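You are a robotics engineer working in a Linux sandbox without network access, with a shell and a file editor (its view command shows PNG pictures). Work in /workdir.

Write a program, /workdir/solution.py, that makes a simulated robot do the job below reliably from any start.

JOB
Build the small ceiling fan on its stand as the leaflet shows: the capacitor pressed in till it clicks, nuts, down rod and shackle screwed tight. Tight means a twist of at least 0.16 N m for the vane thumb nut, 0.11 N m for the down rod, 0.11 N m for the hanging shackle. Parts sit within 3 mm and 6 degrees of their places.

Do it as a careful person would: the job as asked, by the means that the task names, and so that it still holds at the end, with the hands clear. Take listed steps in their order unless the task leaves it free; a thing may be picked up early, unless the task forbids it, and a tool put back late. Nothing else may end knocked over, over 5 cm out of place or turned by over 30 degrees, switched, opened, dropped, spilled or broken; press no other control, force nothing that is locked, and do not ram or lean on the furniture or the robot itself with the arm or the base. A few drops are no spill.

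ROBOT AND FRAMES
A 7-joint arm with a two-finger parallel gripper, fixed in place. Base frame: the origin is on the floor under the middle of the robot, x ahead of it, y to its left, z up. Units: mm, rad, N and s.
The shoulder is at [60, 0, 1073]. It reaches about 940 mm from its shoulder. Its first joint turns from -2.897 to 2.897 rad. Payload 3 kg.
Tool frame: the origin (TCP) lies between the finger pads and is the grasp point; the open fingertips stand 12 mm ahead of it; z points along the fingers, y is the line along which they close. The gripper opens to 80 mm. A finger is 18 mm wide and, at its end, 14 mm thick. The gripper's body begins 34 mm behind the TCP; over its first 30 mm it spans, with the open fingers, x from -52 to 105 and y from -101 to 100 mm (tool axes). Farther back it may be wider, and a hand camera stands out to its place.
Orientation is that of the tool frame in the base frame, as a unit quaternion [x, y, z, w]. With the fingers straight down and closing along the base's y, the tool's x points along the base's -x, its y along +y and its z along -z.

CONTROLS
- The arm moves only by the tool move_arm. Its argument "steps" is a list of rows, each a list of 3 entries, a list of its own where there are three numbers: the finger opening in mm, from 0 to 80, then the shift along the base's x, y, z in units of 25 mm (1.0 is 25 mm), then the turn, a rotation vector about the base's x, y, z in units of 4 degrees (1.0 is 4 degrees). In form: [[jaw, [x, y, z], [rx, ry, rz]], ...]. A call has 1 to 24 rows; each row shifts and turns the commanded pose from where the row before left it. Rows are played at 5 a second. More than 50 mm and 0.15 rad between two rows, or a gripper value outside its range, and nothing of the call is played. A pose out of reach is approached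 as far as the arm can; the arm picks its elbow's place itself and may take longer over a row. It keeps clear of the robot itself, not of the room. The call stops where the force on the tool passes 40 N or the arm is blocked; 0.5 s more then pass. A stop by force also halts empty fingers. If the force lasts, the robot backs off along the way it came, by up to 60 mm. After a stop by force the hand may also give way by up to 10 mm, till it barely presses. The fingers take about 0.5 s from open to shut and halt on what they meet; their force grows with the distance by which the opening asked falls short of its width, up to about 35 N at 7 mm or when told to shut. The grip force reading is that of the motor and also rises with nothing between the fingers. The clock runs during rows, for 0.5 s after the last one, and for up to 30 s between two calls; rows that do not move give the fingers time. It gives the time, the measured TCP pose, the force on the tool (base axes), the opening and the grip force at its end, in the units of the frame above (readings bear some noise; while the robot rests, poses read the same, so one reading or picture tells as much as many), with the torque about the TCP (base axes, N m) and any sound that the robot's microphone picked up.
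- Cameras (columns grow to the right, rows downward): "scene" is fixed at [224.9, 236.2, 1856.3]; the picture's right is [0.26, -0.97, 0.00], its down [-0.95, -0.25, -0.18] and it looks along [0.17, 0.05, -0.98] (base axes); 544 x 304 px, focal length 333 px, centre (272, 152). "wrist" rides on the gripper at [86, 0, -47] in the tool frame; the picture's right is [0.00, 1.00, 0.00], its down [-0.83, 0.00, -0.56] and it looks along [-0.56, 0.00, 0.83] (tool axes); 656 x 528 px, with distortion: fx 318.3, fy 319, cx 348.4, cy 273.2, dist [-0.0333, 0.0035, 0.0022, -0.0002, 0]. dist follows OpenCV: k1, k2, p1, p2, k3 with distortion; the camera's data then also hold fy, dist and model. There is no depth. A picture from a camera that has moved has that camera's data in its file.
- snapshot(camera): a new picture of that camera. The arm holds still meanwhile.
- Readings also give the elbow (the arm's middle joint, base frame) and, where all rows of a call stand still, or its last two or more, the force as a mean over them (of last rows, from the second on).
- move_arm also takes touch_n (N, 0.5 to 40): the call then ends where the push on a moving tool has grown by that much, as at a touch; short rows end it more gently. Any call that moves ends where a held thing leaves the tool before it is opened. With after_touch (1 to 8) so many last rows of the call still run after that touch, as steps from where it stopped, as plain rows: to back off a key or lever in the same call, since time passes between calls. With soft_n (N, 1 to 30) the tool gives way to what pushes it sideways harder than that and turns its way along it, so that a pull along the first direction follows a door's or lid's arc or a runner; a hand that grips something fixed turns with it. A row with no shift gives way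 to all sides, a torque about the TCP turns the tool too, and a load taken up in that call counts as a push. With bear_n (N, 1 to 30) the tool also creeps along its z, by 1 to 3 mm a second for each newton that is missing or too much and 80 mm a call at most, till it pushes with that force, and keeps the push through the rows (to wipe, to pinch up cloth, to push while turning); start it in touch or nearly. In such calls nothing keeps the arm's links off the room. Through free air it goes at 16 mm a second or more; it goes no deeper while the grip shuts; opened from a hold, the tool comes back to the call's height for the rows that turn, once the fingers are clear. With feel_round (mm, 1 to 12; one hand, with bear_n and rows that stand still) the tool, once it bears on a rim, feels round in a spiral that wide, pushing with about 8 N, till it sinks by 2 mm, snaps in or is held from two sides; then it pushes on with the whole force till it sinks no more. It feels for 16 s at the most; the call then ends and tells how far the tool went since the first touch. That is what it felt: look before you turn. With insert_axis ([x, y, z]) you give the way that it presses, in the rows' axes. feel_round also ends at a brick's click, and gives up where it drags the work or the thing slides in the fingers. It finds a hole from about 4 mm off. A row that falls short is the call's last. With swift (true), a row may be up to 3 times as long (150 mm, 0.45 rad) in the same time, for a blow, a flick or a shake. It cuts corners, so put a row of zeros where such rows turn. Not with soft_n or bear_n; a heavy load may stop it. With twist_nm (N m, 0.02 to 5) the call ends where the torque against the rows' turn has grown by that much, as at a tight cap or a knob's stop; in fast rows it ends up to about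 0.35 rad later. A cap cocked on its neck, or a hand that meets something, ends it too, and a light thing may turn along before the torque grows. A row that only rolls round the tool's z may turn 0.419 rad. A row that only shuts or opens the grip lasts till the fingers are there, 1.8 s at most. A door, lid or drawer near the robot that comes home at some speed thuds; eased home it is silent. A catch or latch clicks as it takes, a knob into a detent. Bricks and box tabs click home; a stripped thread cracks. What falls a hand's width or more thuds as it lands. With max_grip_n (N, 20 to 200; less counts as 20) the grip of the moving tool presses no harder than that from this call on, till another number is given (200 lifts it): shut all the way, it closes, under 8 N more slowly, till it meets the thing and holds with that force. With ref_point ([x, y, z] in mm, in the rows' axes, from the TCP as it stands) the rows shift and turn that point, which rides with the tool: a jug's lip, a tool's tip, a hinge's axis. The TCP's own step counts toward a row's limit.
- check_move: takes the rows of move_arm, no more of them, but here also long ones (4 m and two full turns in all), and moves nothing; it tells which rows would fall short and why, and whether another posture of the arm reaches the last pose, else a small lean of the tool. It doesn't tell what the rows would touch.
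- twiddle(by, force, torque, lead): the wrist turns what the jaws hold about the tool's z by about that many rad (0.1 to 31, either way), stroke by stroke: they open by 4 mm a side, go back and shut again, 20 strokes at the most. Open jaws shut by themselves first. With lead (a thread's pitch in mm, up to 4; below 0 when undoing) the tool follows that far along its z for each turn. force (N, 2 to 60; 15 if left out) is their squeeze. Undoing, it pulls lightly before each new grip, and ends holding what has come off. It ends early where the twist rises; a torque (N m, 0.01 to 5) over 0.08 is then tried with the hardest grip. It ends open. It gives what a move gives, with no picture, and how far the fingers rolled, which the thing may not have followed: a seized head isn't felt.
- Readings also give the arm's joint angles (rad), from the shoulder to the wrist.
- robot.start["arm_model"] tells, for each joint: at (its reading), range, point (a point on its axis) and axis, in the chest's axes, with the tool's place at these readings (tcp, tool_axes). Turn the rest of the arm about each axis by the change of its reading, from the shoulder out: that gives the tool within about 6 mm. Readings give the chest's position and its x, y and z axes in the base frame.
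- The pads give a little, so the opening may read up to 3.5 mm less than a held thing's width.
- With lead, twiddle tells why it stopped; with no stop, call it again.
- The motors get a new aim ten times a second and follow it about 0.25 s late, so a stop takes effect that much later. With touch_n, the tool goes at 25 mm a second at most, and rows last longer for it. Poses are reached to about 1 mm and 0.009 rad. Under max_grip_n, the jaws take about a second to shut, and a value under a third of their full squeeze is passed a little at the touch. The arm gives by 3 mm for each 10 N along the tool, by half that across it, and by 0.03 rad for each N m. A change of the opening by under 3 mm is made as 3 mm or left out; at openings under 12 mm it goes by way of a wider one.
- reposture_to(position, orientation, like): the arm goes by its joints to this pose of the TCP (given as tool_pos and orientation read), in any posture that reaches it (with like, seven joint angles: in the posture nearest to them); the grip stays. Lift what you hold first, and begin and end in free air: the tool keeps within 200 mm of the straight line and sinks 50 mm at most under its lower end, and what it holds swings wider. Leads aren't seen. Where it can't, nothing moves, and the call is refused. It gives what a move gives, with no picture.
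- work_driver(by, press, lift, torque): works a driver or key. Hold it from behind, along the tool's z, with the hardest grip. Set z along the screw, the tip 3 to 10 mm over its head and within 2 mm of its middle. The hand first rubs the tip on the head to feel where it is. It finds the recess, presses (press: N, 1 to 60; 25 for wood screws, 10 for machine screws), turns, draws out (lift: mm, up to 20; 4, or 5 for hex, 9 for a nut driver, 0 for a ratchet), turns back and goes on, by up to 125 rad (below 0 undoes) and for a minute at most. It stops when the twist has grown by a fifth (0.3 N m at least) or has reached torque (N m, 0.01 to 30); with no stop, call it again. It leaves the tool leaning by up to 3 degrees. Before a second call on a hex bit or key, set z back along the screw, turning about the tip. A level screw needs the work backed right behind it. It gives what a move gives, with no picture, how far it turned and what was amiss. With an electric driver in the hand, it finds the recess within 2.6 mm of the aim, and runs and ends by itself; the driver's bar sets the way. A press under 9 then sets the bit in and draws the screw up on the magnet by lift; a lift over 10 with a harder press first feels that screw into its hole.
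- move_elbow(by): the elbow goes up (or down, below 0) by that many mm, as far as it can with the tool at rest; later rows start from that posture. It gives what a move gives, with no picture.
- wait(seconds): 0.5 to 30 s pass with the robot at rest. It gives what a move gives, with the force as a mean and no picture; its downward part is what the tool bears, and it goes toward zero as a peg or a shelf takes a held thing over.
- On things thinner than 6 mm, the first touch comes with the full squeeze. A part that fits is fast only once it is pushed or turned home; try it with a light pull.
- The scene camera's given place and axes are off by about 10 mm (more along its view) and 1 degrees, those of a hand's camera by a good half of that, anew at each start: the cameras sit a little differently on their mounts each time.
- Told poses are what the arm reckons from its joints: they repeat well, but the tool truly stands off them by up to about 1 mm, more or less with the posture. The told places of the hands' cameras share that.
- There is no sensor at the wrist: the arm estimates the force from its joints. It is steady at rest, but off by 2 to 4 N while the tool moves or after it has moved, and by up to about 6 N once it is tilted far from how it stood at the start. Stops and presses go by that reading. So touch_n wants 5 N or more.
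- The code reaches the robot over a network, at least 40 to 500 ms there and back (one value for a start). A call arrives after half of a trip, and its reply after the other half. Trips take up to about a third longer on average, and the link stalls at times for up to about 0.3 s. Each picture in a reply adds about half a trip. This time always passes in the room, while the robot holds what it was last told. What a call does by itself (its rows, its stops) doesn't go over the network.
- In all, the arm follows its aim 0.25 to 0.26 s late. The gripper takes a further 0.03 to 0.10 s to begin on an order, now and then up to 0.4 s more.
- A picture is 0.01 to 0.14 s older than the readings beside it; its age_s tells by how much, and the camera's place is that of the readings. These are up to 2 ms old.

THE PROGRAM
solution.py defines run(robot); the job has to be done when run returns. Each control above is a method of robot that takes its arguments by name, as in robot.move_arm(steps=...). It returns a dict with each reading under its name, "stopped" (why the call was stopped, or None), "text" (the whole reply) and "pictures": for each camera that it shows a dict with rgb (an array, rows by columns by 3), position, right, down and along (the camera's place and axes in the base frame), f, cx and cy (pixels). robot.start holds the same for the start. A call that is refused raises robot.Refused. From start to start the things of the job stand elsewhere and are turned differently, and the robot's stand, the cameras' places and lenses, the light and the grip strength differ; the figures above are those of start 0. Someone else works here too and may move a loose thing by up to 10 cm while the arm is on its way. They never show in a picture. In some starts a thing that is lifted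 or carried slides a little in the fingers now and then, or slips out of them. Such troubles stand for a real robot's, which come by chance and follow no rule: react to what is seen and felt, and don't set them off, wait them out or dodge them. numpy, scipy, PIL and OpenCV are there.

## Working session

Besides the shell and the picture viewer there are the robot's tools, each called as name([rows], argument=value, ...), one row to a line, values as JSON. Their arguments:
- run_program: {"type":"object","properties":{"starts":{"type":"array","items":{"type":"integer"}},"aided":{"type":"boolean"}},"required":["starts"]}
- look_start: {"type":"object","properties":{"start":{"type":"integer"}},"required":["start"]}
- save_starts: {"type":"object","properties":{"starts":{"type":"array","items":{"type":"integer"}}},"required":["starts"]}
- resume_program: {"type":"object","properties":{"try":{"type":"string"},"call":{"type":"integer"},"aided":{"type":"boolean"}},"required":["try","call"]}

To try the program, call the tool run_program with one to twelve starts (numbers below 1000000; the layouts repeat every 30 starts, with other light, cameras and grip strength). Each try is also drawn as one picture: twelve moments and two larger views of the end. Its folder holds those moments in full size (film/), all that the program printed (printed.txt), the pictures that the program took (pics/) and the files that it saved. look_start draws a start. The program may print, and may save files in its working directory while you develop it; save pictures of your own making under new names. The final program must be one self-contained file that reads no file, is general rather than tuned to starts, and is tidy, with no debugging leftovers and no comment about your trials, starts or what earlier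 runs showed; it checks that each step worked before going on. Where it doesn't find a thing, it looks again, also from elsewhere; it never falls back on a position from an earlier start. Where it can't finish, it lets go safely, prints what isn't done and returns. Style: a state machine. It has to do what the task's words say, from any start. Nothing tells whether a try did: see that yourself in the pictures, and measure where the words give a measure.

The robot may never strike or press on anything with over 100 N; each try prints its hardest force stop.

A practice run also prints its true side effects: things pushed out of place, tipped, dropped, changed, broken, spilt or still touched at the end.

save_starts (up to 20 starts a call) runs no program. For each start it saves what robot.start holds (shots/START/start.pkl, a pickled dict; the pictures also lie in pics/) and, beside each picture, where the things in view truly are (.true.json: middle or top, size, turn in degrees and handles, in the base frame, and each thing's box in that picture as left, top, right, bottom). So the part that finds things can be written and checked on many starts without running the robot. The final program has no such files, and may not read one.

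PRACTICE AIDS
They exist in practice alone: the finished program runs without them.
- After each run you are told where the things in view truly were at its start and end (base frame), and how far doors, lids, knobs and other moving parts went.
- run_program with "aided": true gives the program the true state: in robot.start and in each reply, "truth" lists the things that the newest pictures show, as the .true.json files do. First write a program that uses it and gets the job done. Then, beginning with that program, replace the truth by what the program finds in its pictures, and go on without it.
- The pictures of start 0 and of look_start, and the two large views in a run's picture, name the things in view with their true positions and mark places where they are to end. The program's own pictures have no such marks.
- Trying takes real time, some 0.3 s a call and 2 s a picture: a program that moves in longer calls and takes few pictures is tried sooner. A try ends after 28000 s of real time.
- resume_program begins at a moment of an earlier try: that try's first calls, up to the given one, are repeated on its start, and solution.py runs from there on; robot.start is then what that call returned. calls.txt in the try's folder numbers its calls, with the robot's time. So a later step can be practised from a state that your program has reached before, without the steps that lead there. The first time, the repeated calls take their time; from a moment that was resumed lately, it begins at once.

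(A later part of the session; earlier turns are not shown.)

```bash
cd /workdir; cut -c1-200 runs/021_start16/log.txt | grep -v "elbow$" | head -230
```

```text
0 t=0 cpu=0 FIND_FAN 
26 t=63 cpu=8 SURVEY 
40 t=130 cpu=40 DRAW_NEAR 
    .42 move {'touch_n': 8} p [623.6 524.2 828.4] F [-0.4 -0.2  1. ] T0.32 w 22.1 j3 -0.23 
55 t=170 cpu=43 INSPECT vane [377. 621. 766.] t0
62 t=186 cpu=45 TAKE vane [376. 621. 766.] t0 H0 lean 0/0 cost 3.2 seat 2 let 0
    seen take [-0.34  0.22  0.  ] [-0.  0. -0.] score 0.81
    .65 move {'touch_n': 8} p [340.2 581.5 771.9] F [ 0.7 -0.4  0.8] T0.15 w 31.1 j3 -0.21 
71 t=201 cpu=45 FIT vane [376. 621. 766.] t0
    grip: part moved in hand [-0.23 -0.12 -0.38] [-0.1 -1.1 -0.2] score 0.68
    seen fit [-0.31 -0.17 -0.  ] [-0.   0.   0.1] score 0.67
    .77 move {'touch_n': 6} p [687.2 480.3 825.1] F [-1.5 -0.8  4.8] T0.10 w 21.0 j3 -0.17 
79 t=217 cpu=45 CHECK vane [738. 465. 818.] t0
    seen check [-0.05 -0.68 -0.  ] [0.  0.  0.1] score 0.75
    on fan [ 0.46  0.24 -1.09] tilt 0.3
84 t=226 cpu=46 INSPECT vane [314. 678. 766.] t0
91 t=243 cpu=48 TAKE vane [314. 678. 766.] t0 H0 lean 4/4 cost 1.7 seat 0 let 0
    seen take [-0.33  0.21  0.  ] [ 0. -0.  0.] score 0.82
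    .94 move {'touch_n': 8} p [278.3 639.4 776. ] F [0.7 0.2 0.6] T0.18 w 31.1 j3 0.06 
100 t=257 cpu=48 FIT vane [313. 679. 766.] t0
    grip: part moved in hand [-0.08 -0.25 -0.  ] [-0.  -0.3 -0.1] score 0.69
    seen fit [-0.12  1.9  -0.  ] [-0.  0.  0.] score 0.69
    .109 move {'touch_n': 6} p [518.2 441.3 826.8] F [-1.3  0.8  0.6] T0.30 w 21.0 j3 0.55 stopped in row 17: touch
111 t=278 cpu=48 CHECK vane [480. 406. 818.] t0
    seen check [-1.1   1.09 -0.  ] [-0.   0.  -0.1] score 0.78
    on fan [-1.06  0.54 -1.23] tilt 0.1
117 t=294 cpu=49 INSPECT vane [251. 736. 766.] t0
125 t=313 cpu=50 TAKE vane [251. 736. 766.] t0 H0 lean 0/0 cost 2.3 seat 1 let 0
    seen take [-0.27 -0.1  -0.  ] [-0.  0. -0.] score 0.81
    .128 move {'touch_n': 8} p [215.1 696.5 773.1] F [ 0.8 -0.5  1.4] T0.18 w 31.1 j3 0.12 
134 t=327 cpu=50 FIT vane [251. 736. 766.] t0
    grip: part moved in hand [ 0.09 -0.24  0.25] [ 0.2  0.2 -0.2] score 0.75
    seen fit [ 1.63 -0.21 -0.  ] [-0.   0.   0.1] score 0.68
    .142 move {'touch_n': 6} p [568.1 605.7 824.7] F [0.6 0.1 2.2] T0.35 w 21.0 j3 0.26 stopped in row 18: touch
144 t=343 cpu=51 CHECK vane [556. 658. 817.] t0
    seen check [ 1.52  0.24 -0.  ] [-0.  -0.  -0.2] score 0.77
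    on fan [-0.6  -0.34 -0.56] tilt 0.3
150 t=357 cpu=52 INSPECT thumb nut [665. 269. 755.] t0
156 t=372 cpu=54 TAKE thumb nut [665. 270. 755.] t0 H0 lean 12/12 cost 0.7 seat 2 let 0
    seen take [ 0.19 -0.1  -0.  ] [-0.  0.  0.] score 0.72
    .159 move {'touch_n': 8} p [667.3 271.7 766. ] F [-0.3 -0.4 -0.1] T0.30 w 33.9 j3 0.10 
165 t=385 cpu=54 FIT thumb nut [666. 270. 755.] t0
    grip: part moved in hand [ 0.21 -0.32  0.35] [-0.   0.2  0. ] score 0.79
    seen fit [-0.65 -0.48 -0.  ] [-0.   0.   0.1] score 0.71
    .172 move {'touch_n': 6} p [661.8 487.5 841.1] F [ 0.2 -0.6  1.2] T0.28 w 22.4 j3 0.43 stopped in row 9: touch
174 t=398 cpu=54 TIGHTEN thumb nut [664. 488. 831.] t0
    .176 move {'touch_n': 8} p [664.4 488.4 843.6] F [-0.1 -0.5  1.3] T0.19 w 33.6 j3 0.28 
    .181 twid {'by': 31, 'lead': 1.0, 'torque': 0.28} p [663.1 486.9 840.8] F [ 1.1 -0.8  0.3] T0.21 w 35.8 j3 -0.17 fingers rolled: 18.5 | strokes: 7
    .182 twid {'by': 31, 'lead': 1.0, 'torque': 0.28} p [663.3 486.6 839.7] F [ 0.7 -0.7 -0.1] T0.26 w 35.6 j3 -0.17 fingers rolled: 18.85 | strokes: 7
    .183 twid {'by': 31, 'lead': 1.0, 'torque': 0.28} p [663.5 486.2 838.9] F [ 1.  -0.8  1.8] T0.22 w 35.6 j3 0.33 fingers rolled: 0.785 | strokes: 2 | stopped: TIGHT
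184 t=559 cpu=54 CHECK thumb nut [664. 488. 831.] t0
    seen check [-0.64 -0.95 -0.  ] [-0.   0.   0.1] score 0.75
    on fan [-0.11 -0.18 -0.51] tilt 0.4
189 t=571 cpu=55 INSPECT thumb nut [641. 240. 755.] t0
195 t=585 cpu=57 TAKE thumb nut [641. 240. 754.] t1 H0 lean 8/8 cost 0.4 seat 0 let 0
    seen take [0.08 0.52 0.  ] [0. 0. 0.] score 0.73
    .198 move {'touch_n': 8} p [641.5 242.4 764.1] F [0.2 0.  1. ] T0.35 w 32.5 j3 0.17 
204 t=597 cpu=57 FIT thumb nut [641. 241. 754.] t1
    grip: part moved in hand [-0.05 -0.36 -0.11] [-0.  0. -0.] score 0.74
    seen fit [-0.39  0.48 -0.  ] [-0.   0.  -0.1] score 0.69
    .211 move {'touch_n': 6} p [534.8 459.1 841. ] F [-0.3  0.1  2.5] T0.22 w 22.4 j3 0.34 stopped in row 9: touch
213 t=609 cpu=57 TIGHTEN thumb nut [535. 458. 830.] t0
    .215 move {'touch_n': 8} p [535.1 457.7 841.5] F [ 0.2 -0.4  0.5] T0.20 w 33.6 j3 0.38 
    .220 twid {'by': 31, 'lead': 1.0, 'torque': 0.28} p [534.6 457.6 839.6] F [ 0.9 -1.2  1.2] T0.24 w 35.8 j3 -0.17 fingers rolled: 18.675 | strokes: 7
    .221 twid {'by': 31, 'lead': 1.0, 'torque': 0.28} p [533.8 458.2 837.4] F [ 1.2 -1.3  0.3] T0.10 w 35.8 j3 -0.23 fingers rolled: 18.85 | strokes: 7
    .222 twid {'by': 31, 'lead': 1.0, 'torque': 0.28} p [533.4 456.1 841.1] F [ 0.9 -0.7  1.1] T0.26 w 35.6 j3 -1.34 fingers rolled: 6.318 | strokes: 9
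    .223 twid {'by': 31, 'lead': 1.0, 'torque': 0.28} p [533.4 456.1 841.1] F [ 0.7 -0.9  0.4] T0.13 w 22.4 j3 -1.36 fingers rolled: 0.035 | strokes: 5 | stopped: the arm has no room for the strokes
    .224 move  p [533.4 456.1 841.1] F [ 0.3 -0.6  1. ] T0.15 w 22.1 j3 -1.36 out of reach, approached as far as the arm can: row 1 (row 1: joint 7 at its end (1 is at the shoulder); short by 6.0 mm a
224 t=832 cpu=58 CHECK thumb nut [535. 458. 830.] t0
    .226 move  p [533.4 456.1 841.1] F [1.5 0.  0. ] T0.07 w 22.1 j3 -1.36 out of reach, approached as far as the arm can: row 1 (row 1: joint 7 at its end (1 is at the shoulder); short by 21.0 mm and
!! check: a pose is out of reach
226 t=834 cpu=58 RECOVER 
    .227 move  p [533.4 456.1 841.1] F [0.1 0.1 0.4] T0.10 w 22.1 j3 -1.36 out of reach, approached as far as the arm can: row 1 (row 1: joint 7 at its end (1 is at the shoulder); short by 8.0 mm and 
    .228 move  p [533.4 456.1 841.1] F [ 1.3 -0.1 -0.1] T0.08 w 22.1 j3 -1.36 out of reach, approached as far as the arm can: row 1 (row 1: joint 7 at its end (1 is at the shoulder); short by 44.0 mm 
    .229 repo {'position': [405.53884187905885, 332.9634412606393, 1190.0], 'orientation': [-0.37397242283709514, 0.9274398239009111, 0.0, 0.0], 'like': [0.7665777701802086, -0.2577167570959587, 0.0, 
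229 t=837 cpu=58 REGAIN 
240 t=864 cpu=59 CHECK thumb nut [535. 455. 825.] t0
    seen check [-0.61  0.3  -0.  ] [-0.  0. -0.] score 0.76
    on fan [-0.24 -0.04 -0.41] tilt 0.4
!! the thumb nut is not home
245 t=878 cpu=60 TIGHTEN thumb nut [534. 455. 825.] t0
    .247 move {'touch_n': 8} p [534.7 455.  836.6] F [-0.3 -1.   0.2] T0.15 w 33.3 j3 -0.37 
    .252 twid {'by': 31, 'lead': 1.0, 'torque': 0.28} p [533.7 455.7 838.7] F [ 0.9 -2.1  0.7] T0.23 w 38.6 j3 -0.20 fingers rolled: 4.608 | strokes: 5 | stopped: TIGHT
253 t=922 cpu=60 CHECK thumb nut [534. 455. 825.] t0
    seen check [-0.21  0.06 -0.  ] [-0.  0. -0.] score 0.76
    on fan [-0.25  0.07 -0.45] tilt 0.3
257 t=932 cpu=61 INSPECT thumb nut [661. 145. 755.] t0
263 t=947 cpu=63 TAKE thumb nut [661. 146. 755.] t0 H0 lean 20/20 cost 2.0 seat 1 let 0
    seen take [ 0.12  0.12 -0.  ] [-0. -0.  0.] score 0.76
    .266 move {'touch_n': 8} p [660.6 150.  764.9] F [0.3 0.  1.2] T0.23 w 33.6 j3 -0.29 
272 t=960 cpu=63 FIT thumb nut [661. 146. 755.] t0
    grip: part moved in hand [-0.39 -0.22 -0.65] [-0.   0.3  0. ] score 0.72
    seen fit [0.74 0.37 0.  ] [0. 0. 0.] score 0.81
    .280 move {'touch_n': 6} p [570.1 582.1 841.8] F [-0.5 -0.5  1.4] T0.33 w 22.4 j3 0.07 stopped in row 8: touch
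282 t=975 cpu=63 TIGHTEN thumb nut [572. 582. 831.] t0
    .284 move {'touch_n': 8} p [572.3 582.2 843.2] F [ 0.6 -0.2  1.2] T0.36 w 33.6 j3 0.02 
    .289 twid {'by': 31, 'lead': 1.0, 'torque': 0.28} p [571.9 582.1 840.9] F [ 0.5 -0.2  1.1] T0.26 w 35.8 j3 -0.17 fingers rolled: 18.326 | strokes: 7
    .290 twid {'by': 31, 'lead': 1.0, 'torque': 0.28} p [572.  582.1 840. ] F [ 1.4 -0.2  0.1] T0.21 w 35.6 j3 -0.15 fingers rolled: 18.85 | strokes: 7
    .291 twid {'by': 31, 'lead': 1.0, 'torque': 0.28} p [572.1 581.2 840. ] F [-0.2 -1.  -1.2] T0.19 w 35.8 j3 0.34 fingers rolled: 4.328 | strokes: 4 | stopped: TIGHT
292 t=1150 cpu=64 CHECK thumb nut [572. 582. 831.] t0
    seen check [0.62 0.06 0.  ] [-0. -0.  0.] score 0.75
    on fan [-0.07  0.09 -0.09] tilt 0.4
296 t=1160 cpu=66 INSPECT capacitor [729. 272. 757.] t89
302 t=1176 cpu=69 TAKE capacitor [729. 271. 758.] t90 H0 lean 2/2 cost 13.6 seat None let 13
    seen take [ 0.28  0.43 -0.  ] [-0.   0.   0.4] score 0.69
    .305 move {'touch_n': 8} p [722.8 265.2 766.9] F [-0.3 -0.4 -0.2] T0.28 w 28.6 j3 0.14 
311 t=1190 cpu=69 SET_ASIDE capacitor [729. 272. 758.] t90
    .313 move {'touch_n': 5} p [600.5 312.3 758.4] F [0.5 0.  0.5] T0.27 w 18.5 j3 0.45 stopped in row 13: touch
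315 t=1200 cpu=70 INSPECT capacitor [594. 319. 750.] t90
322 t=1216 cpu=72 TAKE capacitor [595. 318. 749.] t92 H0 lean 16/14 cost 13.3 seat None let 14
    seen take [-0.49  0.1   0.  ] [-0.  -0.  -0.2] score 0.69
    .325 move {'touch_n': 8} p [602.4 309.7 757.3] F [-0.1 -1.4  1.6] T0.20 w 28.6 j3 0.15 
331 t=1232 cpu=72 SET_ASIDE capacitor [594. 318. 749.] t92
    .333 move {'touch_n': 5} p [554.7 268.9 758. ] F [ 0.5 -0.6  2. ] T0.33 w 18.5 j3 0.21 stopped in row 14: touch
335 t=1241 cpu=74 INSPECT capacitor [544. 269. 750.] t90
342 t=1255 cpu=76 TAKE capacitor [544. 268. 750.] t90 H0 lean 34/56 cost 7.5 seat None let 27
    seen take [-0.28 -0.29  0.  ] [ 0.   0.  -0.2] score 0.71
    .345 move {'touch_n': 8} p [558.1 268.4 757.2] F [ 1.  -0.2  1. ] T0.17 w 28.6 j3 0.30 
351 t=1271 cpu=76 SET_ASIDE capacitor [543. 268. 750.] t90
    .355 move {'touch_n': 5} p [611.9 428.6 843. ] F [0.9 0.1 3.3] T0.22 w 18.8 j3 0.42 stopped in row 14: touch
357 t=1286 cpu=77 INSPECT capacitor [608. 435. 829.] t0
363 t=1301 cpu=78 TAKE capacitor [609. 434. 828.] t1 H0 lean 4/4 cost 0.0 seat 0 let 45
    seen take [-0.11  0.7  -0.  ] [0.  0.  0.2] score 0.78
    .366 move {'touch_n': 8} p [609.2 434.4 843.1] F [-0.2 -0.6  0.8] T0.37 w 28.6 j3 0.04 
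372 t=1313 cpu=78 FIT capacitor [609. 435. 828.] t1
    grip: part moved in hand [ 0.05 -0.07  0.06] [-0.  -0.6 -0. ] score 0.75
    seen fit [-0.36  0.11 -0.  ] [-0.   0.  -0.1] score 0.52
    .379 move {'touch_n': 24} p [607.7 524.3 842.9] F [-3.7 -1.7 14.3] T0.26 w 18.8 j3 0.06 heard: snap
381 t=1326 cpu=79 CHECK capacitor [608. 525. 828.] t0
    seen check [-0.11 -0.01 -0.  ] [-0.   0.   0.1] score 0.78
    on fan [-0.11 -0.3  -1.79] tilt 0.5
385 t=1337 cpu=80 INSPECT down rod [856. 190. 832.] t0
393 t=1356 cpu=82 TAKE down rod [856. 190. 832.] t0 H0 lean 16/16 cost 1.1 seat 0 let 0
    seen take [-0.54 -0.31 -0.  ] [-0. -0. -0.] score 0.75
    .396 move {'touch_n': 8} p [853.8 189.1 894.2] F [-0.6  0.   1.7] T0.16 w 25.8 j3 -0.02 
402 t=1369 cpu=82 FIT down rod [855. 190. 832.] t0
    grip: part moved in hand [ 0.38 -0.17  0.63] [ 0.1  0.3 -0. ] score 0.69
    seen fit [-0.14 -0.46 -0.  ] [-0.  0. -0.] score 0.73
    .409 move {'touch_n': 6} p [588.6 505.5 969.9] F [-0.3  0.5  0.5] T0.28 w 17.4 j3 0.17 stopped in row 10: touch
411 t=1383 cpu=82 TIGHTEN down rod [589. 507. 907.] t0
    .413 move {'touch_n': 8} p [589.3 507.2 969.6] F [-0.9 -0.7  0.3] T0.24 w 27.4 j3 0.15 
    .418 twid {'by': 31, 'lead': 1.5, 'torque': 0.22} p [589.3 508.3 965.3] F [-0.2 -0.4 -0.1] T0.12 w 28.6 j3 -0.10 fingers rolled: 18.326 | strokes: 7
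    .419 twid {'by': 31, 'lead': 1.5, 'torque': 0.22} p [588.7 508.6 961.8] F [ 0.8 -1.  -0.2] T0.32 w 28.6 j3 -0.08 fingers rolled: 18.85 | strokes: 7
    .420 twid {'by': 31, 'lead': 1.5, 'torque': 0.22} p [588.8 508.4 960.6] F [-0.9 -1.  -0.5] T0.29 w 28.6 j3 -0.08 fingers rolled: 15.708 | strokes: 6
    .421 twid {'by': 31, 'lead': 1.5, 'torque': 0.22} p [589.1 507.9 960.2] F [ 0.2 -0.1  0.3] T0.19 w 28.6 j3 -0.08 fingers rolled: 15.708 | strokes: 6
422 t=1650 cpu=82 CHECK down rod [589. 507. 907.] t0
    seen check [-0.11 -0.32 -0.  ] [ 0. -0. -0.] score 0.74
    on fan [ 0.6  -0.01 -0.49] tilt 0.1
!! the down rod is not home
427 t=1659 cpu=83 TIGHTEN down rod [590. 508. 896.] t0
    .429 move {'touch_n': 8} p [590.2 507.3 958.2] F [-0.6 -0.4 -0.2] T0.22 w 25.5 j3 0.29 
    .434 twid {'by': 31, 'lead': 1.5, 'torque': 0.22} p [588.8 508.1 959.6] F [ 0.  -1.1  0.9] T0.36 w 28.6 j3 0.14 fingers rolled: 18.012 | strokes: 8
    .435 twid {'by': 31, 'lead': 1.5, 'torque': 0.22} p [589.2 508.  959.1] F [ 0.7 -0.6  0.8] T0.35 w 28.3 j3 0.58 fingers rolled: 6.685 | strokes: 6 | stopped: TIGHT
436 t=1796 cpu=83 CHECK down rod [590. 508. 896.] t0
    seen check [-0.13 -0.13  0.  ] [ 0.  0. -0.] score 0.74
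    on fan [ 0.57 -0.03 -0.41] tilt 0.2
442 t=1811 cpu=84 INSPECT motor canopy [811. 316. 780.] t9
449 t=1827 cpu=86 TAKE motor canopy [811. 316. 780.] t9 H0 lean 16/24 cost 4.5 seat 0 let 0
    seen take [ 0.3   0.11 -0.  ] [ 0.  -0.   0.2] score 0.78
    .452 move {'touch_n': 8} p [813.1 318.5 814.3] F [ 1.2 -0.7  1.3] T0.43 w 41.2 j3 0.12 
458 t=1841 cpu=86 FIT motor canopy [812. 316. 780.] t9
    grip: part moved in hand [ 0.1  -0.28  0.12] [ 0.2 -0.1 -0.1] score 0.82
    seen fit [ 0.43  0.06 -0.  ] [ 0. -0.  0.] score 0.78
    .465 move {'touch_n': 10} p [589.5 505.1 949.8] F [1.7 2.5 4.1] T0.20 w 31.1 j3 0.66 
467 t=1855 cpu=86 CHECK motor canopy [589. 507. 915.] t0
    seen check [0.07 0.15 0.  ] [-0. -0.  0.] score 0.77
    on fan [ 0.6  -0.18 -0.6 ] tilt 0.1
473 t=1868 cpu=87 INSPECT sleeve [690. 197. 763.] t180
480 t=1883 cpu=89 TAKE sleeve [689. 197. 763.] t180 H0 lean 4/4 cost 2.7 seat 0 let 0
    seen take [-0.23 -0.02 -0.  ] [-0.  0. -0.] score 0.75
    .483 move {'touch_n': 8} p [689.2 197.4 777.5] F [-0.1 -0.6  1. ] T0.30 w 37.0 j3 0.28 
489 t=1896 cpu=89 FIT sleeve [689. 197. 763.] t0
    grip: part moved in hand [ 0.19 -0.26  0.39] [0.  0.2 0. ] score 0.74
    seen fit [ 0.36 -0.58  0.  ] [ 0. -0.  0.] score 0.65
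    .496 move {'touch_n': 10} p [589.4 506.9 951.7] F [-1.  -0.7  0. ] T0.25 w 26.9 j3 0.48 
498 t=1911 cpu=89 CHECK sleeve [590. 506. 936.] t0
    seen check [0.07 0.05 0.  ] [-0. -0.  0.] score 0.76
    on fan [ 0.19 -0.44 -0.36] tilt 0.7
503 t=1923 cpu=91 INSPECT ceiling canopy [733.  94. 772.] t0
509 t=1939 cpu=93 TAKE ceiling canopy [733.  93. 772.] t0 H0 lean 0/0 cost 1.4 seat 0 let 0
    seen take [-0.28 -0.3  -0.  ] [-0.  0. -0.] score 0.51
    .512 move {'touch_n': 8} p [760.3  70.1 797.3] F [ 0.  -0.3  0.4] T0.30 w 12.9 j3 0.27 
518 t=1952 cpu=93 FIT ceiling canopy [733.  93. 772.] t0
    grip: part moved in hand [ 0.51 -0.45  0.85] [-0.2 -0.6 -0. ] score 0.62
    seen fit [-1.33 -0.33  0.  ] [-0. -0. -0.] score 0.66
    .525 move {'touch_n': 10} p [587.2 470.5 968. ] F [1.2 1.7 1.7] T0.30 w 3.9 j3 0.26 
527 t=1969 cpu=93 CHECK ceiling canopy [588. 507. 943.] t0
    seen check [-0.02  0.01 -0.  ] [-0. -0.  0.] score 0.71
    on fan [ 0.41  0.49 -0.48] tilt 0.3
532 t=1977 cpu=96 INSPECT shackle [760. 193. 760.] t90
539 t=1995 cpu=100 TAKE shackle [761. 193. 761.] t90 H0 lean 2/2 cost 8.2 seat None let 0
    seen take [-0.2   0.34 -0.  ] [-0. -0. -0.] score 0.67
    .542 move {'touch_n': 8} p [749.5 190.4 766.9] F [0.1 0.6 0.7] T0.50 w 38.9 j3 0.20 
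548 t=2010 cpu=100 SET_ASIDE shackle [761. 193. 760.] t90
    .550 move {'touch_n': 5} p [663.4 138.8 766.6] F [-0.1  0.   0.4] T0.28 w 29.7 j3 0.40 stopped in row 13: touch
552 t=2020 cpu=100 INSPECT shackle [663. 150. 760.] t90
559 t=2034 cpu=102 TAKE shackle [664. 150. 760.] t90 H0 lean 42/48 cost 3.0 seat 0 let 0
    seen take [0.2  0.18 0.  ] [-0.  0.  0.] score 0.65
    .563 move {'touch_n': 8} p [663.7 133.9 765.3] F [-0.4 -0.9  2.4] T0.31 w 38.6 j3 0.43 
569 t=2053 cpu=102 FIT shackle [664. 150. 760.] t90
    grip: part moved in hand [ 0.55 -0.26  0.95] [ 0.3 -0.6 -0.1] score 0.81
    seen fit [0.26 1.62 0.  ] [-0.  0. -0.] score 0.54
    .578 move {'touch_n': 6} p [ 590.   504.1 1015.5] F [-1.1 -0.8  2.5] T0.10 w 29.7 j3 0.51 stopped in row 9: touch
580 t=2070 cpu=102 TIGHTEN shackle [589. 508. 999.] t0
    .582 move {'touch_n': 8} p [ 589.6  508.3 1016.9] F [-1.3 -0.3  2.1] T0.29 w 38.6 j3 0.18 
    .587 twid {'by': 31, 'lead': 1.5, 'torque': 0.25} p [ 588.9  509.  1012. ] F [-0.1  0.1  1. ] T0.23 w 45.9 j3 -0.10 fingers rolled: 18.675 | strokes: 7
    .588 twid {'by': 31, 'lead': 1.5, 'torque': 0.25} p [ 589.3  508.  1010.7] F [-1.7 -0.1  1. ] T0.38 w 46.2 j3 0.38 fingers rolled: 6.178 | strokes: 5 | stopped: TIGHT
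589 t=2190 cpu=103 CHECK shackle [589. 508. 999.] t0
    seen check [-0.28 -0.16  0.  ] [-0. -0. -0.] score 0.72
    on fan [ 0.01  0.33 -0.51] tilt 0.1
593 t=2201 cpu=104 REVIEW 
600 t=2216 cpu=105 LEAVE 
END setbacks 3 calls 601 cpu 105 MB 343 done 12
```

```bash
cd /workdir; for s in 18 28; do echo == $s; cut -c1-210 runs/021_start$s/log.txt | grep -v "elbow$\|seen take\|seen check\|touch_n': 8\|INSPECT" | grep -B9 -A9 '^!!' | head -130; done
```

```text
== 18
    on fan [-0.1  -0.24 -0.4 ] tilt 0.6
173 t=542 cpu=55 TAKE thumb nut [ 409. -197.  751.] t91 H0 lean 19/18 cost 11.5 seat None let 0
182 t=557 cpu=55 SET_ASIDE thumb nut [ 409. -197.  751.] t91
    .185 move {'touch_n': 5} p [ 493.4 -153.1  759.1] F [-0.6  0.   2.8] T0.06 w 22.2 j3 0.11 stopped in row 14: touch
194 t=586 cpu=56 TAKE thumb nut [ 493. -148.  751.] t90 H0 lean 38/52 cost 3.5 seat 0 let 0
204 t=604 cpu=56 FIT thumb nut [ 492. -148.  751.] t90
    grip: part moved in hand [ 0.22 -0.01  0.43] [ 0.   0.2 -0.1] score 0.81
    seen fit [ 0.11 -0.5  -0.  ] [ 0.  -0.   0.2] score 0.54
    .210 move {'touch_n': 6} p [553.4 -27.3 844. ] F [-1.5  0.6  1.3] T0.12 w 22.2 j3 0.95 stopped in row 5: touch
!! the thumb nut did not go on
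    grip: part moved in hand [-0. -0. -0.] [ 0.   0.1 -0. ] score 0.81
    seen fit [-0.23 -0.36 -0.  ] [ 0.  -0.   0.2] score 0.45
    .218 move {'touch_n': 6} p [552.5 -26.8 843.9] F [-1.7 -0.4  1.5] T0.03 w 22.2 j3 0.95 stopped in row 4: touch
    .219 move {'bear_n': 8, 'feel_round': 4, 'insert_axis': [0, 0, -1]} p [553.2 -25.7 838. ] F [-1.3  1.1  1.4] T0.05 w 22.2 j3 0.94 the tool went since the first touch: [-0.1, 0.0, 0.0] | stopped in row 3: it
222 t=633 cpu=57 TIGHTEN thumb nut [557. -20. 831.] t0
    .229 twid {'by': 31, 'lead': 1.0, 'torque': 0.28} p [556.1 -20.9 840.2] F [ 0.2  0.6 -0.5] T-0.04 w 37.8 j3 -0.23 fingers rolled: 18.326 | strokes: 7
    .230 twid {'by': 31, 'lead': 1.0, 'torque': 0.28} p [555.9 -20.1 838.2] F [ 0.1 -0.4 -0.4] T0.00 w 37.8 j3 -0.83 fingers rolled: 16.406 | strokes: 6
    .231 twid {'by': 31, 'lead': 1.0, 'torque': 0.28} p [556.4 -20.1 838.3] F [ 1.  -0.2 -1.3] T-0.11 w 35.5 j3 -0.64 fingers rolled: 2.583 | strokes: 3 | stopped: TIGHT
232 t=796 cpu=57 CHECK thumb nut [557. -20. 831.] t0
--
    seen fit [-0.26  0.25  0.  ] [ 0. -0. -0.] score 0.79
    .349 move {'touch_n': 6} p [631.8 -23.1 969.1] F [ 0.9 -0.4  0. ] T0.03 w 17.4 j3 0.13 stopped in row 9: touch
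351 t=1172 cpu=71 TIGHTEN down rod [632. -23. 907.] t0
    .358 twid {'by': 31, 'lead': 1.5, 'torque': 0.22} p [632.4 -22.2 965.3] F [ 0.1 -0.3 -0.5] T-0.09 w 28.5 j3 -0.16 fingers rolled: 18.326 | strokes: 7
    .359 twid {'by': 31, 'lead': 1.5, 'torque': 0.22} p [632.1 -23.7 960.2] F [ 0.8 -0.4  1.3] T-0.06 w 28.5 j3 -0.19 fingers rolled: 18.85 | strokes: 7
    .360 twid {'by': 31, 'lead': 1.5, 'torque': 0.22} p [630.8 -24.4 961.1] F [ 1.4 -0.1  0.1] T0.02 w 28.5 j3 0.06 fingers rolled: 6.615 | strokes: 7
    .361 twid {'by': 31, 'lead': 1.5, 'torque': 0.22} p [631.8 -22.9 961.3] F [ 1.  -0.2  0.1] T-0.02 w 28.6 j3 -0.26 fingers rolled: 13.09 | strokes: 9
362 t=1451 cpu=71 CHECK down rod [632. -23. 907.] t0
    on fan [ 0.54 -0.15 -0.13] tilt 0.1
!! the down rod is not home
367 t=1460 cpu=72 TIGHTEN down rod [632. -23. 896.] t0
    .374 twid {'by': 31, 'lead': 1.5, 'torque': 0.22} p [632.5 -23.1 959.3] F [ 0.   0.2 -0.5] T-0.01 w 28.5 j3 -0.26 fingers rolled: 4.171 | strokes: 5 | stopped: TIGHT
375 t=1508 cpu=72 CHECK down rod [632. -23. 896.] t0
    on fan [ 0.37 -0.17  0.08] tilt 0.1
386 t=1533 cpu=75 TAKE motor canopy [ 598. -348.  781.] t0 H0 lean 4/4 cost 3.2 seat 0 let 0
395 t=1545 cpu=75 FIT motor canopy [ 598. -348.  781.] t0
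    grip: part moved in hand [-0.06  0.02  0.06] [ 0.1 -0.4  0. ] score 0.79
    seen fit [ 0.31 -0.46 -0.  ] [-0. -0.  0.] score 0.49
    .402 move {'touch_n': 10} p [632.3 -22.2 949.7] F [ 0.7 -0.6 -0.1] T0.14 w 30.4 j3 -0.17 
--
    on fan [ 0.41 -0.51 -0.47] tilt 0.3
474 t=1699 cpu=87 TAKE shackle [ 517. -468.  758.] t90 H2 lean 15/14 cost 10.9 seat None let 0
483 t=1714 cpu=87 SET_ASIDE shackle [ 517. -468.  758.] t90
    .486 move {'touch_n': 5} p [ 519.8 -415.7  766.7] F [-0.2 -1.  -0.4] T0.00 w 46.4 j3 -0.38 stopped in row 13: touch
494 t=1739 cpu=89 TAKE shackle [ 520. -414.  760.] t90 H0 lean 42/48 cost 2.8 seat 0 let 0
503 t=1753 cpu=89 FIT shackle [ 520. -414.  760.] t90
    grip: part moved in hand [-0.09  0.05 -0.12] [ 0.1 -0.2  0. ] score 0.80
    seen fit [-1.32 -2.13 -0.  ] [0. 0. 0.] score 0.51
    .510 move {'touch_n': 6} p [ 628.2  -29.5 1021.7] F [ 0.1 -0.1  1.6] T0.20 w 29.6 j3 0.17 stopped in row 6: touch
!! the shackle did not go on
    grip: part moved in hand [-0.03  0.01  0.01] [ 0.  -0.1  0.1] score 0.80
    seen fit [-0.67 -1.75  0.  ] [0. 0. 0.] score 0.54
    .518 move {'touch_n': 6} p [ 628.8  -29.1 1021.8] F [ 0.8 -0.1  1.4] T0.29 w 29.6 j3 0.17 stopped in row 6: touch
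    .519 move {'bear_n': 8, 'feel_round': 4, 'insert_axis': [0, 0, -1]} p [ 629.9  -26.4 1015. ] F [ 1.  -1.1  0.9] T0.23 w 29.6 j3 0.17 the tool went since the first touch: [1.4, 2.9, -6.8] | stopped in row 3:
522 t=1780 cpu=90 TIGHTEN shackle [632. -23. 999.] t0
    .529 twid {'by': 31, 'lead': 1.5, 'torque': 0.25} p [ 632.4  -22.2 1012.5] F [ 1.3 -0.6  0. ] T0.02 w 45.9 j3 -0.08 fingers rolled: 18.5 | strokes: 7
    .530 twid {'by': 31, 'lead': 1.5, 'torque': 0.25} p [ 632.1  -22.9 1010.9] F [ 1.  -0.1 -0.3] T0.04 w 46.1 j3 0.06 fingers rolled: 6.336 | strokes: 5 | stopped: TIGHT
531 t=1901 cpu=90 CHECK shackle [632. -23. 999.] t0
    on fan [ 0.03  0.3  -0.74] tilt 0.4
== 28
0 t=0 cpu=0 FIND_FAN 
21 t=52 cpu=8 SURVEY 
35 t=119 cpu=41 DRAW_NEAR 
57 t=176 cpu=45 TAKE vane [389. 624. 766.] t0 H1 lean 0/0 cost 6.2 seat 2 let 0
66 t=191 cpu=45 FIT vane [389. 625. 766.] t0
    .67 move  p [669.6 531.7 861.3] F [-0.3  1.9  0. ] T-0.04 w 21.6 j3 -0.07 out of reach, approached as far as the arm can: row 21 (row 21: the arm is stretched; short by 9.0 mm and 0.017 rad)
!! fit: a pose is out of reach
67 t=196 cpu=45 RECOVER 
68 t=197 cpu=45 SET_ASIDE vane [389. 625. 766.] t0
    .70 move {'touch_n': 5} p [325.7 566.3 773.5] F [-0.4  2.5  0.6] T0.01 w 21.6 j3 0.14 stopped in row 14: touch
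72 t=208 cpu=45 REGAIN 
98 t=275 cpu=51 TAKE vane [390. 624. 766.] t0 H1 lean 0/0 cost 6.2 seat 2 let 0
107 t=290 cpu=51 FIT vane [390. 625. 766.] t0
    .108 move  p [669.3 532.3 860.8] F [ 0.4  2.7 -2. ] T-0.12 w 21.6 j3 -0.04 out of reach, approached as far as the arm can: row 21 (row 21: the arm is stretched; short by 9.0 mm and 0.017 rad)
!! fit: a pose is out of reach
108 t=295 cpu=51 RECOVER 
109 t=297 cpu=51 SET_ASIDE vane [390. 625. 766.] t0
    .111 move {'touch_n': 5} p [325.5 566.5 773.3] F [0.5 2.9 1.7] T-0.05 w 21.6 j3 0.14 stopped in row 14: touch
113 t=308 cpu=51 REGAIN 
139 t=374 cpu=57 TAKE vane [390. 625. 766.] t0 H1 lean 0/0 cost 6.2 seat 2 let 0
148 t=388 cpu=57 FIT vane [391. 625. 766.] t0
    .149 move  p [651.7 548.1 862.2] F [-1.6  1.5 -0.5] T-0.06 w 21.4 j3 -0.04 out of reach, approached as far as the arm can: row 20 (row 20: the arm is stretched; short by 17.0 mm and 0.052 rad)
!! fit: a pose is out of reach
149 t=393 cpu=58 RECOVER 
150 t=395 cpu=58 SET_ASIDE vane [391. 625. 766.] t0
    .152 move {'touch_n': 5} p [326.3 567.  773.5] F [-0.4  1.8 -0.7] T0.05 w 21.4 j3 0.12 stopped in row 14: touch
154 t=406 cpu=58 REGAIN 
180 t=472 cpu=64 TAKE vane [390. 624. 766.] t0 H1 lean 0/0 cost 6.2 seat 2 let 0
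189 t=486 cpu=64 FIT vane [390. 625. 766.] t0
    .190 move  p [658.3 543.2 860.5] F [-1.2  0.2 -2. ] T-0.06 w 21.6 j3 -0.06 out of reach, approached as far as the arm can: row 20 (row 20: the arm is stretched; short by 7.0 mm and 0.017 rad)
!! fit: a pose is out of reach
190 t=491 cpu=64 RECOVER 
191 t=493 cpu=64 SET_ASIDE vane [390. 625. 766.] t0
    .193 move {'touch_n': 5} p [326.7 567.6 772.4] F [ 0.4  1.9 -0.6] T0.01 w 21.6 j3 0.11 stopped in row 14: touch
195 t=504 cpu=64 REGAIN 
221 t=570 cpu=70 TAKE vane [392. 625. 766.] t0 H1 lean 0/0 cost 6.2 seat 2 let 0
230 t=585 cpu=71 FIT vane [392. 626. 766.] t0
    .231 move  p [657.4 544.3 862.2] F [-2.3  0.8  0.8] T-0.09 w 21.6 j3 -0.07 out of reach, approached as far as the arm can: row 20 (row 20: the arm is stretched; short by 9.0 mm and 0.017 rad)
!! fit: a pose is out of reach
231 t=590 cpu=71 RECOVER 
232 t=591 cpu=71 SET_ASIDE vane [392. 626. 766.] t0
    .234 move {'touch_n': 5} p [328.1 568.1 773.4] F [-1.6  0.6  0.5] T-0.01 w 21.6 j3 0.14 stopped in row 13: touch
236 t=602 cpu=71 REGAIN 
262 t=668 cpu=77 TAKE vane [393. 625. 766.] t0 H0 lean 16/16 cost 4.7 seat 2 let 0
271 t=683 cpu=77 FIT vane [393. 626. 766.] t0
    grip: part moved in hand [0.02 0.18 0.11] [0.  0.  0.1] score 0.82
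    seen fit [ 0.3  -0.35 -0.  ] [0. 0. 0.] score 0.53
    .279 move {'touch_n': 6} p [710.1 494.9 827.6] F [-1.4  2.7  0.9] T-0.06 w 20.9 j3 -0.23 stopped in row 17: touch
--
367 t=874 cpu=86 FIT thumb nut [741. 336. 755.] t0
    grip: part moved in hand [-0.06  0.28 -0.17] [ 0. -0.  0.] score 0.72
    seen fit [-0.69 -0.56  0.  ] [ 0.  -0.   0.1] score 0.68
    .374 move {'touch_n': 6} p [687.5 499.3 841.9] F [-1.4  0.7  0.8] T-0.07 w 23.5 j3 0.51 stopped in row 9: touch
376 t=885 cpu=86 TIGHTEN thumb nut [690. 499. 831.] t0
    .384 twid {'by': 31, 'lead': 1.0, 'torque': 0.28} p [688.7 497.3 838.4] F [-1.6  0.1 -1.3] T-0.15 w 36.7 j3 -0.10 fingers rolled: 16.755 | strokes: 6
    .385 twid {'by': 31, 'lead': 1.0, 'torque': 0.28} p [689.7 497.6 833.2] F [-0.2  1.5 -1.3] T-0.03 w 35.8 j3 -0.11 fingers rolled: 15.708 | strokes: 6
386 t=1020 cpu=86 CHECK thumb nut [690. 499. 831.] t0
    on fan [-0.19 -1.24  0.75] tilt 0.3
!! the thumb nut is not home
391 t=1029 cpu=87 TIGHTEN thumb nut [687. 496. 826.] t0
    .398 twid {'by': 31, 'lead': 1.0, 'torque': 0.28} p [687.7 495.4 836.1] F [ 0.1  1.6 -0.6] T-0.10 w 37.9 j3 0.14 fingers rolled: 6.178 | strokes: 4 | stopped: TIGHT
399 t=1076 cpu=87 CHECK thumb nut [687. 496. 826.] t0
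    on fan [-0.05  0.05 -0.37] tilt 0.2
410 t=1100 cpu=90 TAKE thumb nut [676. 241. 755.] t0 H0 lean 4/4 cost 0.1 seat 0 let 0
419 t=1114 cpu=90 FIT thumb nut [676. 241. 755.] t0
    grip: part moved in hand [-0.06  0.28 -0.16] [ 0.   0.3 -0. ] score 0.80
    seen fit [-0.25  0.65  0.  ] [-0.  0. -0.] score 0.71
    .426 move {'touch_n': 6} p [561.2 459.7 838.6] F [ 0.1 -0.9 -0.7] T-0.14 w 23.8 j3 0.33 stopped in row 8: touch
--
    seen fit [ 0.33 -0.43  0.  ] [0. 0. 0.] score 0.62
    .676 move {'touch_n': 10} p [576.5 512.3 965.6] F [-0.7  0.2  0.1] T-0.08 w 4.3 j3 0.47 
678 t=2007 cpu=117 CHECK ceiling canopy [613. 513. 940.] t0
    on fan [ 0.1   0.34 -0.31] tilt 0.4
690 t=2036 cpu=120 TAKE shackle [838. 125. 761.] t90 H0 lean 34/56 cost 5.1 seat 0 let 0
699 t=2050 cpu=120 FIT shackle [838. 125. 761.] t90
    grip: part moved in hand [0.13 0.15 0.04] [-0.1 -0.2 -0.3] score 0.71
    seen fit [ 0.96 -2.53  0.  ] [-0. -0. -0.] score 0.56
    .707 move {'touch_n': 6} p [ 614.   506.2 1021.3] F [-0.7  1.4  0.6] T0.07 w 29.8 j3 0.30 stopped in row 6: touch
!! the shackle did not go on
    grip: part moved in hand [ 0.07 -0.01 -0.04] [-0.2  0.1 -0.3] score 0.73
    seen fit [ 0.81 -2.72  0.  ] [ 0.  0. -0.] score 0.58
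    .715 move {'touch_n': 6} p [ 613.6  506.4 1021.1] F [-1.9  2.2 -0.1] T-0.08 w 29.8 j3 0.31 stopped in row 7: touch
    .716 move {'bear_n': 8, 'feel_round': 4, 'insert_axis': [0, 0, -1]} p [ 613.7  508.8 1014.7] F [-2.2  3.4  0.7] T-0.13 w 29.8 j3 0.32 the tool went since the first touch: [0.1, 2.7, -6.6] | stopped in row 3
719 t=2082 cpu=120 TIGHTEN shackle [ 613.  514. 1000.] t0
    .726 twid {'by': 31, 'lead': 1.5, 'torque': 0.25} p [ 613.1  514.1 1013.2] F [-2.1  0.8 -0.2] T0.04 w 45.8 j3 -0.16 fingers rolled: 18.5 | strokes: 7
    .727 twid {'by': 31, 'lead': 1.5, 'torque': 0.25} p [ 612.9  513.7 1009. ] F [ 0.4  0.2 -1.4] T0.05 w 21.6 j3 0.53 fingers rolled: 6.597 | strokes: 4 | stopped: the grip shut on nothing
    .728 twid {'by': 31, 'lead': 1.5, 'torque': 0.25} p [ 612.5  513.8 1008.5] F [-1.1  1.3 -0.2] T0.04 w 34.3 j3 0.53 fingers rolled: 0.017 | strokes: 2 | stopped: TIGHT
729 t=2222 cpu=121 CHECK shackle [ 613.  514. 1000.] t0
```

```bash
cd /workdir; for s in 21 23 24; do echo == $s; cut -c1-170 runs/021_start$s/log.txt | grep "TAKE\|^!!\|SEEK\|ASIDE\|REGAIN" | head -48; done; grep -A14 "^21\b\|^23\b\|^24\b" dev/survey.txt survey.txt | head -5
```

```text
== 21
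56 t=177 cpu=43 TAKE vane [347. 590. 766.] t0 H0 lean 0/0 cost 3.2 seat 2 let 0
87 t=237 cpu=46 TAKE vane [288. 652. 766.] t0 H0 lean 0/0 cost 2.1 seat 0 let 0
121 t=309 cpu=48 TAKE vane [230. 714. 766.] t0 H0 lean 4/4 cost 2.4 seat 1 let 0
154 t=375 cpu=52 TAKE thumb nut [599. 157. 748.] t16 H0 lean 8/12 cost 3.2 seat 2 let 0
195 t=601 cpu=56 TAKE thumb nut [852. 146. 755.] t0 H0 lean 24/24 cost 6.3 seat 0 let 0
237 t=826 cpu=62 TAKE motor canopy [813. 277. 782.] t0 H0 lean 12/12 cost 5.1 seat None let 0
246 t=843 cpu=62 SET_ASIDE motor canopy [813. 277. 782.] t0
256 t=870 cpu=67 TAKE motor canopy [731. 300. 782.] t0 H0 lean 4/4 cost 4.1 seat None let 0
265 t=884 cpu=67 SET_ASIDE motor canopy [731. 300. 782.] t0
276 t=910 cpu=69 TAKE thumb nut [797. 377. 747.] t0 H0 lean 28/28 cost 4.8 seat 1 let 0
!! no capacitor can be taken
!! no capacitor can be taken
!! no capacitor can be taken
!! no capacitor can be taken
!! no capacitor can be taken
!! no capacitor can be taken
== 23
43 t=142 cpu=49 TAKE thumb nut [449. 220. 755.] t0 H0 lean 20/20 cost 6.7 seat None let 0
52 t=158 cpu=49 SET_ASIDE thumb nut [449. 221. 755.] t0
63 t=185 cpu=53 TAKE thumb nut [524. 254. 755.] t0 H0 lean 16/16 cost 4.8 seat None let 0
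72 t=201 cpu=54 SET_ASIDE thumb nut [524. 254. 755.] t0
84 t=234 cpu=57 TAKE vane [199. 579. 766.] t0 H1 lean 8/8 cost 7.3 seat 1 let 0
116 t=292 cpu=60 TAKE vane [138. 637. 766.] t0 H0 lean 12/12 cost 0.7 seat 0 let 0
147 t=351 cpu=63 TAKE vane [ 76. 695. 766.] t0 H0 lean 8/8 cost 1.8 seat 2 let 0
179 t=411 cpu=66 TAKE thumb nut [400. 527. 819.] t0 H0 lean 8/8 cost 0.1 seat 1 let 0
!! fit: the part has slipped out of the fingers
191 t=427 cpu=66 REGAIN 
200 t=445 cpu=67 SEEK 
215 t=483 cpu=73 TAKE thumb nut [412. 494. 819.] t0 H0 lean 8/8 cost 1.2 seat 1 let 0
254 t=698 cpu=76 TAKE thumb nut [663. 370. 747.] t0 H0 lean 8/8 cost 0.1 seat 0 let 0
293 t=912 cpu=79 TAKE thumb nut [764.  26. 747.] t0 H0 lean 8/8 cost 0.1 seat 2 let 0
!! fit: the part has slipped out of the fingers
305 t=928 cpu=79 REGAIN 
315 t=951 cpu=81 SEEK 
330 t=992 cpu=89 TAKE thumb nut [759.  51. 747.] t0 H0 lean 8/8 cost 0.1 seat 2 let 0
!! fit: the part has slipped out of the fingers
342 t=1010 cpu=89 REGAIN 
351 t=1030 cpu=90 SEEK 
368 t=1074 cpu=102 TAKE motor canopy [673. 268. 782.] t0 H0 lean 8/8 cost 4.2 seat None let 0
377 t=1089 cpu=102 SET_ASIDE motor canopy [673. 268. 782.] t0
!! set_aside: the part has slipped out of the fingers
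380 t=1097 cpu=102 REGAIN 
390 t=1121 cpu=103 SEEK 
415 t=1183 cpu=115 TAKE down rod [723. 201. 832.] t0 H0 lean 0/0 cost 4.0 seat None let 0
424 t=1197 cpu=115 SET_ASIDE down rod [723. 201. 832.] t0
434 t=1219 cpu=121 TAKE down rod [659. 257. 832.] t0 H0 lean 0/0 cost 4.0 seat None let 0
443 t=1233 cpu=121 SET_ASIDE down rod [659. 257. 832.] t0
453 t=1255 cpu=127 TAKE down rod [658. 260. 832.] t0 H0 lean 0/0 cost 4.0 seat None let 0
462 t=1269 cpu=127 SET_ASIDE down rod [658. 260. 833.] t0
472 t=1291 cpu=133 TAKE down rod [660. 258. 832.] t0 H0 lean 0/0 cost 4.0 seat None let 0
481 t=1305 cpu=133 SET_ASIDE down rod [660. 258. 832.] t0
491 t=1327 cpu=139 TAKE down rod [658. 258. 833.] t0 H0 lean 0/0 cost 4.0 seat None let 0
500 t=1341 cpu=139 SET_ASIDE down rod [659. 258. 833.] t0
510 t=1363 cpu=145 TAKE down rod [659. 255. 832.] t0 H0 lean 0/0 cost 4.0 seat None let 0
519 t=1376 cpu=145 SET_ASIDE down rod [659. 255. 832.] t0
529 t=1398 cpu=150 TAKE down rod [658. 257. 832.] t0 H0 lean 0/0 cost 4.0 seat None let 0
538 t=1412 cpu=150 SET_ASIDE down rod [658. 257. 832.] t0
548 t=1434 cpu=155 TAKE down rod [661. 257. 832.] t0 H0 lean 0/0 cost 4.0 seat None let 0
557 t=1447 cpu=156 SET_ASIDE down rod [662. 257. 832.] t0
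567 t=1469 cpu=161 TAKE down rod [658. 257. 832.] t0 H0 lean 0/0 cost 4.0 seat None let 0
576 t=1483 cpu=161 SET_ASIDE down rod [658. 258. 832.] t0
586 t=1504 cpu=166 TAKE down rod [658. 257. 832.] t0 H0 lean 0/0 cost 4.0 seat None let 0
595 t=1518 cpu=167 SET_ASIDE down rod [658. 257. 833.] t0
605 t=1540 cpu=172 TAKE down rod [659. 258. 832.] t0 H0 lean 0/0 cost 4.0 seat None let 0
614 t=1553 cpu=172 SET_ASIDE down rod [659. 258. 832.] t0
== 24
43 t=149 cpu=44 TAKE vane [365. 526. 766.] t0 H0 lean 4/4 cost 1.3 seat 2 let 0
73 t=212 cpu=48 TAKE vane [300. 581. 766.] t0 H0 lean 4/4 cost 3.2 seat 0 let 0
107 t=288 cpu=50 TAKE vane [234. 635. 766.] t0 H0 lean 8/8 cost 0.3 seat 1 let 0
136 t=350 cpu=53 TAKE thumb nut [717. 239. 755.] t0 H0 lean 12/12 cost 0.5 seat 2 let 0
177 t=574 cpu=57 TAKE thumb nut [531. 105. 748.] t16 H0 lean 8/12 cost 3.2 seat 0 let 0
!! no thumb nut can be taken
!! no thumb nut can be taken
217 t=820 cpu=62 SEEK 
232 t=861 cpu=70 TAKE thumb nut [594. 421. 814.] t9 H0 lean 5/4 cost 3.0 seat 1 let 0
!! take: the part has slipped out of the fingers
243 t=880 cpu=70 REGAIN 
252 t=899 cpu=71 SEEK 
267 t=941 cpu=79 TAKE thumb nut [593. 421. 814.] t9 H0 lean 5/4 cost 3.0 seat 1 let 0
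!! take: the part has slipped out of the fingers
278 t=960 cpu=79 REGAIN 
287 t=979 cpu=80 SEEK 
302 t=1022 cpu=88 TAKE thumb nut [593. 420. 815.] t9 H0 lean 1/8 cost 2.4 seat 1 let 0
!! take: the part has slipped out of the fingers
313 t=1039 cpu=88 REGAIN 
322 t=1059 cpu=89 SEEK 
337 t=1101 cpu=97 TAKE thumb nut [593. 421. 814.] t8 H0 lean 4/4 cost 3.0 seat 1 let 0
!! take: the part has slipped out of the fingers
348 t=1119 cpu=97 REGAIN 
357 t=1138 cpu=98 SEEK 
372 t=1180 cpu=105 TAKE thumb nut [592. 420. 815.] t8 H0 lean 0/8 cost 2.4 seat 1 let 0
!! take: the part has slipped out of the fingers
383 t=1198 cpu=106 REGAIN 
392 t=1218 cpu=107 SEEK 
409 t=1262 cpu=115 TAKE thumb nut [591. 421. 815.] t9 H0 lean 5/4 cost 3.0 seat 1 let 0
!! take: the part has slipped out of the fingers
420 t=1279 cpu=115 REGAIN 
429 t=1299 cpu=116 SEEK 
444 t=1341 cpu=123 TAKE thumb nut [590. 422. 814.] t8 H0 lean 2/8 cost 3.0 seat 1 let 0
!! take: the part has slipped out of the fingers
455 t=1359 cpu=124 REGAIN 
464 t=1378 cpu=125 SEEK 
479 t=1420 cpu=132 TAKE thumb nut [589. 423. 814.] t9 H0 lean 5/4 cost 3.0 seat 1 let 0
!! take: the part has slipped out of the fingers
490 t=1439 cpu=133 REGAIN 
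499 t=1458 cpu=134 SEEK 
516 t=1502 cpu=141 TAKE thumb nut [589. 423. 814.] t9 H0 lean 5/4 cost 3.0 seat 1 let 0
!! take: the part has slipped out of the fingers
527 t=1521 cpu=141 REGAIN 
536 t=1540 cpu=142 SEEK 
551 t=1582 cpu=149 TAKE thumb nut [588. 423. 814.] t9 H0 lean 9/0 cost 3.0 seat 1 let 0
!! take: the part has slipped out of the fingers
562 t=1600 cpu=149 REGAIN 
571 t=1620 cpu=150 SEEK grep: dev/survey.txt: No such file or directory
```

```bash
cd /workdir; ls runs/021_start21 runs/021_start21/film; head -c 1500 survey.txt
```

```text
runs/021_start21:
calls.txt
film
film.png
log.txt
p
pics
printed.txt
s
solution.py
start.pkl

runs/021_start21/film:
00_0s.png
01_19s.png
02_69s.png
03_130s.png
04_166s.png
05_210s.png
06_308s.png
07_384s.png
08_575s.png
09_772s.png
10_1089s.png
11_1234s.png
== 0 [417.9, -104.9, 1101.2] [0.1, 0.1, 1073.0] [ 224.9  236.2 1856.3] 333.4 318.3
   capacitor [486, 80, 758] [20, 20, 36] yaw 50.0 tilt 90 [746.0, 770.0] 
   ceiling canopy [583, -10, 772] [78, 78, 48] yaw 120.0 tilt 0 [748.0, 796.0] 
   down rod [724, 130, 832] [18, 18, 169] yaw -45.0 tilt 0 [748.0, 917.0] 
   fan motor [448, 420, 785] [332, 287, 90] yaw -45.0 tilt 0 [740.0, 830.0] 
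   fan vane [110, 645, 766] [214, 56, 12] yaw 45.0 tilt 0 [760.0, 772.0] 
   fan vane [170, 585, 766] [214, 56, 12] yaw 45.0 tilt 0 [760.0, 772.0] 
   fan vane [230, 524, 766] [214, 56, 12] yaw 45.0 tilt 0 [760.0, 772.0] 
   hanging shackle [756, 95, 759] [30, 26, 50] yaw -23.0 tilt 96 [740.0, 779.0] 
   motor canopy [688, 211, 782] [87, 87, 68] yaw -137.0 tilt 0 [748.0, 816.0] 
   rod sleeve [453, 109, 763] [28, 28, 30] yaw -55.0 tilt 0 [748.0, 778.0] 
   vane thumb nut [508, 176, 755] [25, 25, 14] yaw -45.0 tilt 0 [748.0, 762.0] 
   vane thumb nut [622, 105, 755] [25, 25, 14] yaw 60.0 tilt 0 [748.0, 762.0] 
   vane thumb nut [631, 289, 751] [25, 25, 14] yaw -168.0 tilt 51 [734.0, 768.0] 
== 1 [135.6, 521.9, 1032.0] [-0.1, -0.1, 1072.9] [ 250.3  163.6 1861.3] 340.5 318.3
   capacitor [412, 163, 750] [20, 20, 36] yaw 148.0 tilt 90 [739.0, 761.0] 
   ceiling canopy [547, 21, 772] [78, 78, 48] yaw -44.0 tilt 0 [748.0, 796.0] 
   down rod [724, 130, 832] [18, 18, 169] yaw -45.0 tilt 0 [748.0, 917.0] 
   fan motor [442, 416, 785] [332, 287, 90] yaw -43.0 tilt 0 [740.0, 830.0] 
   fan vane [81, 629,
```

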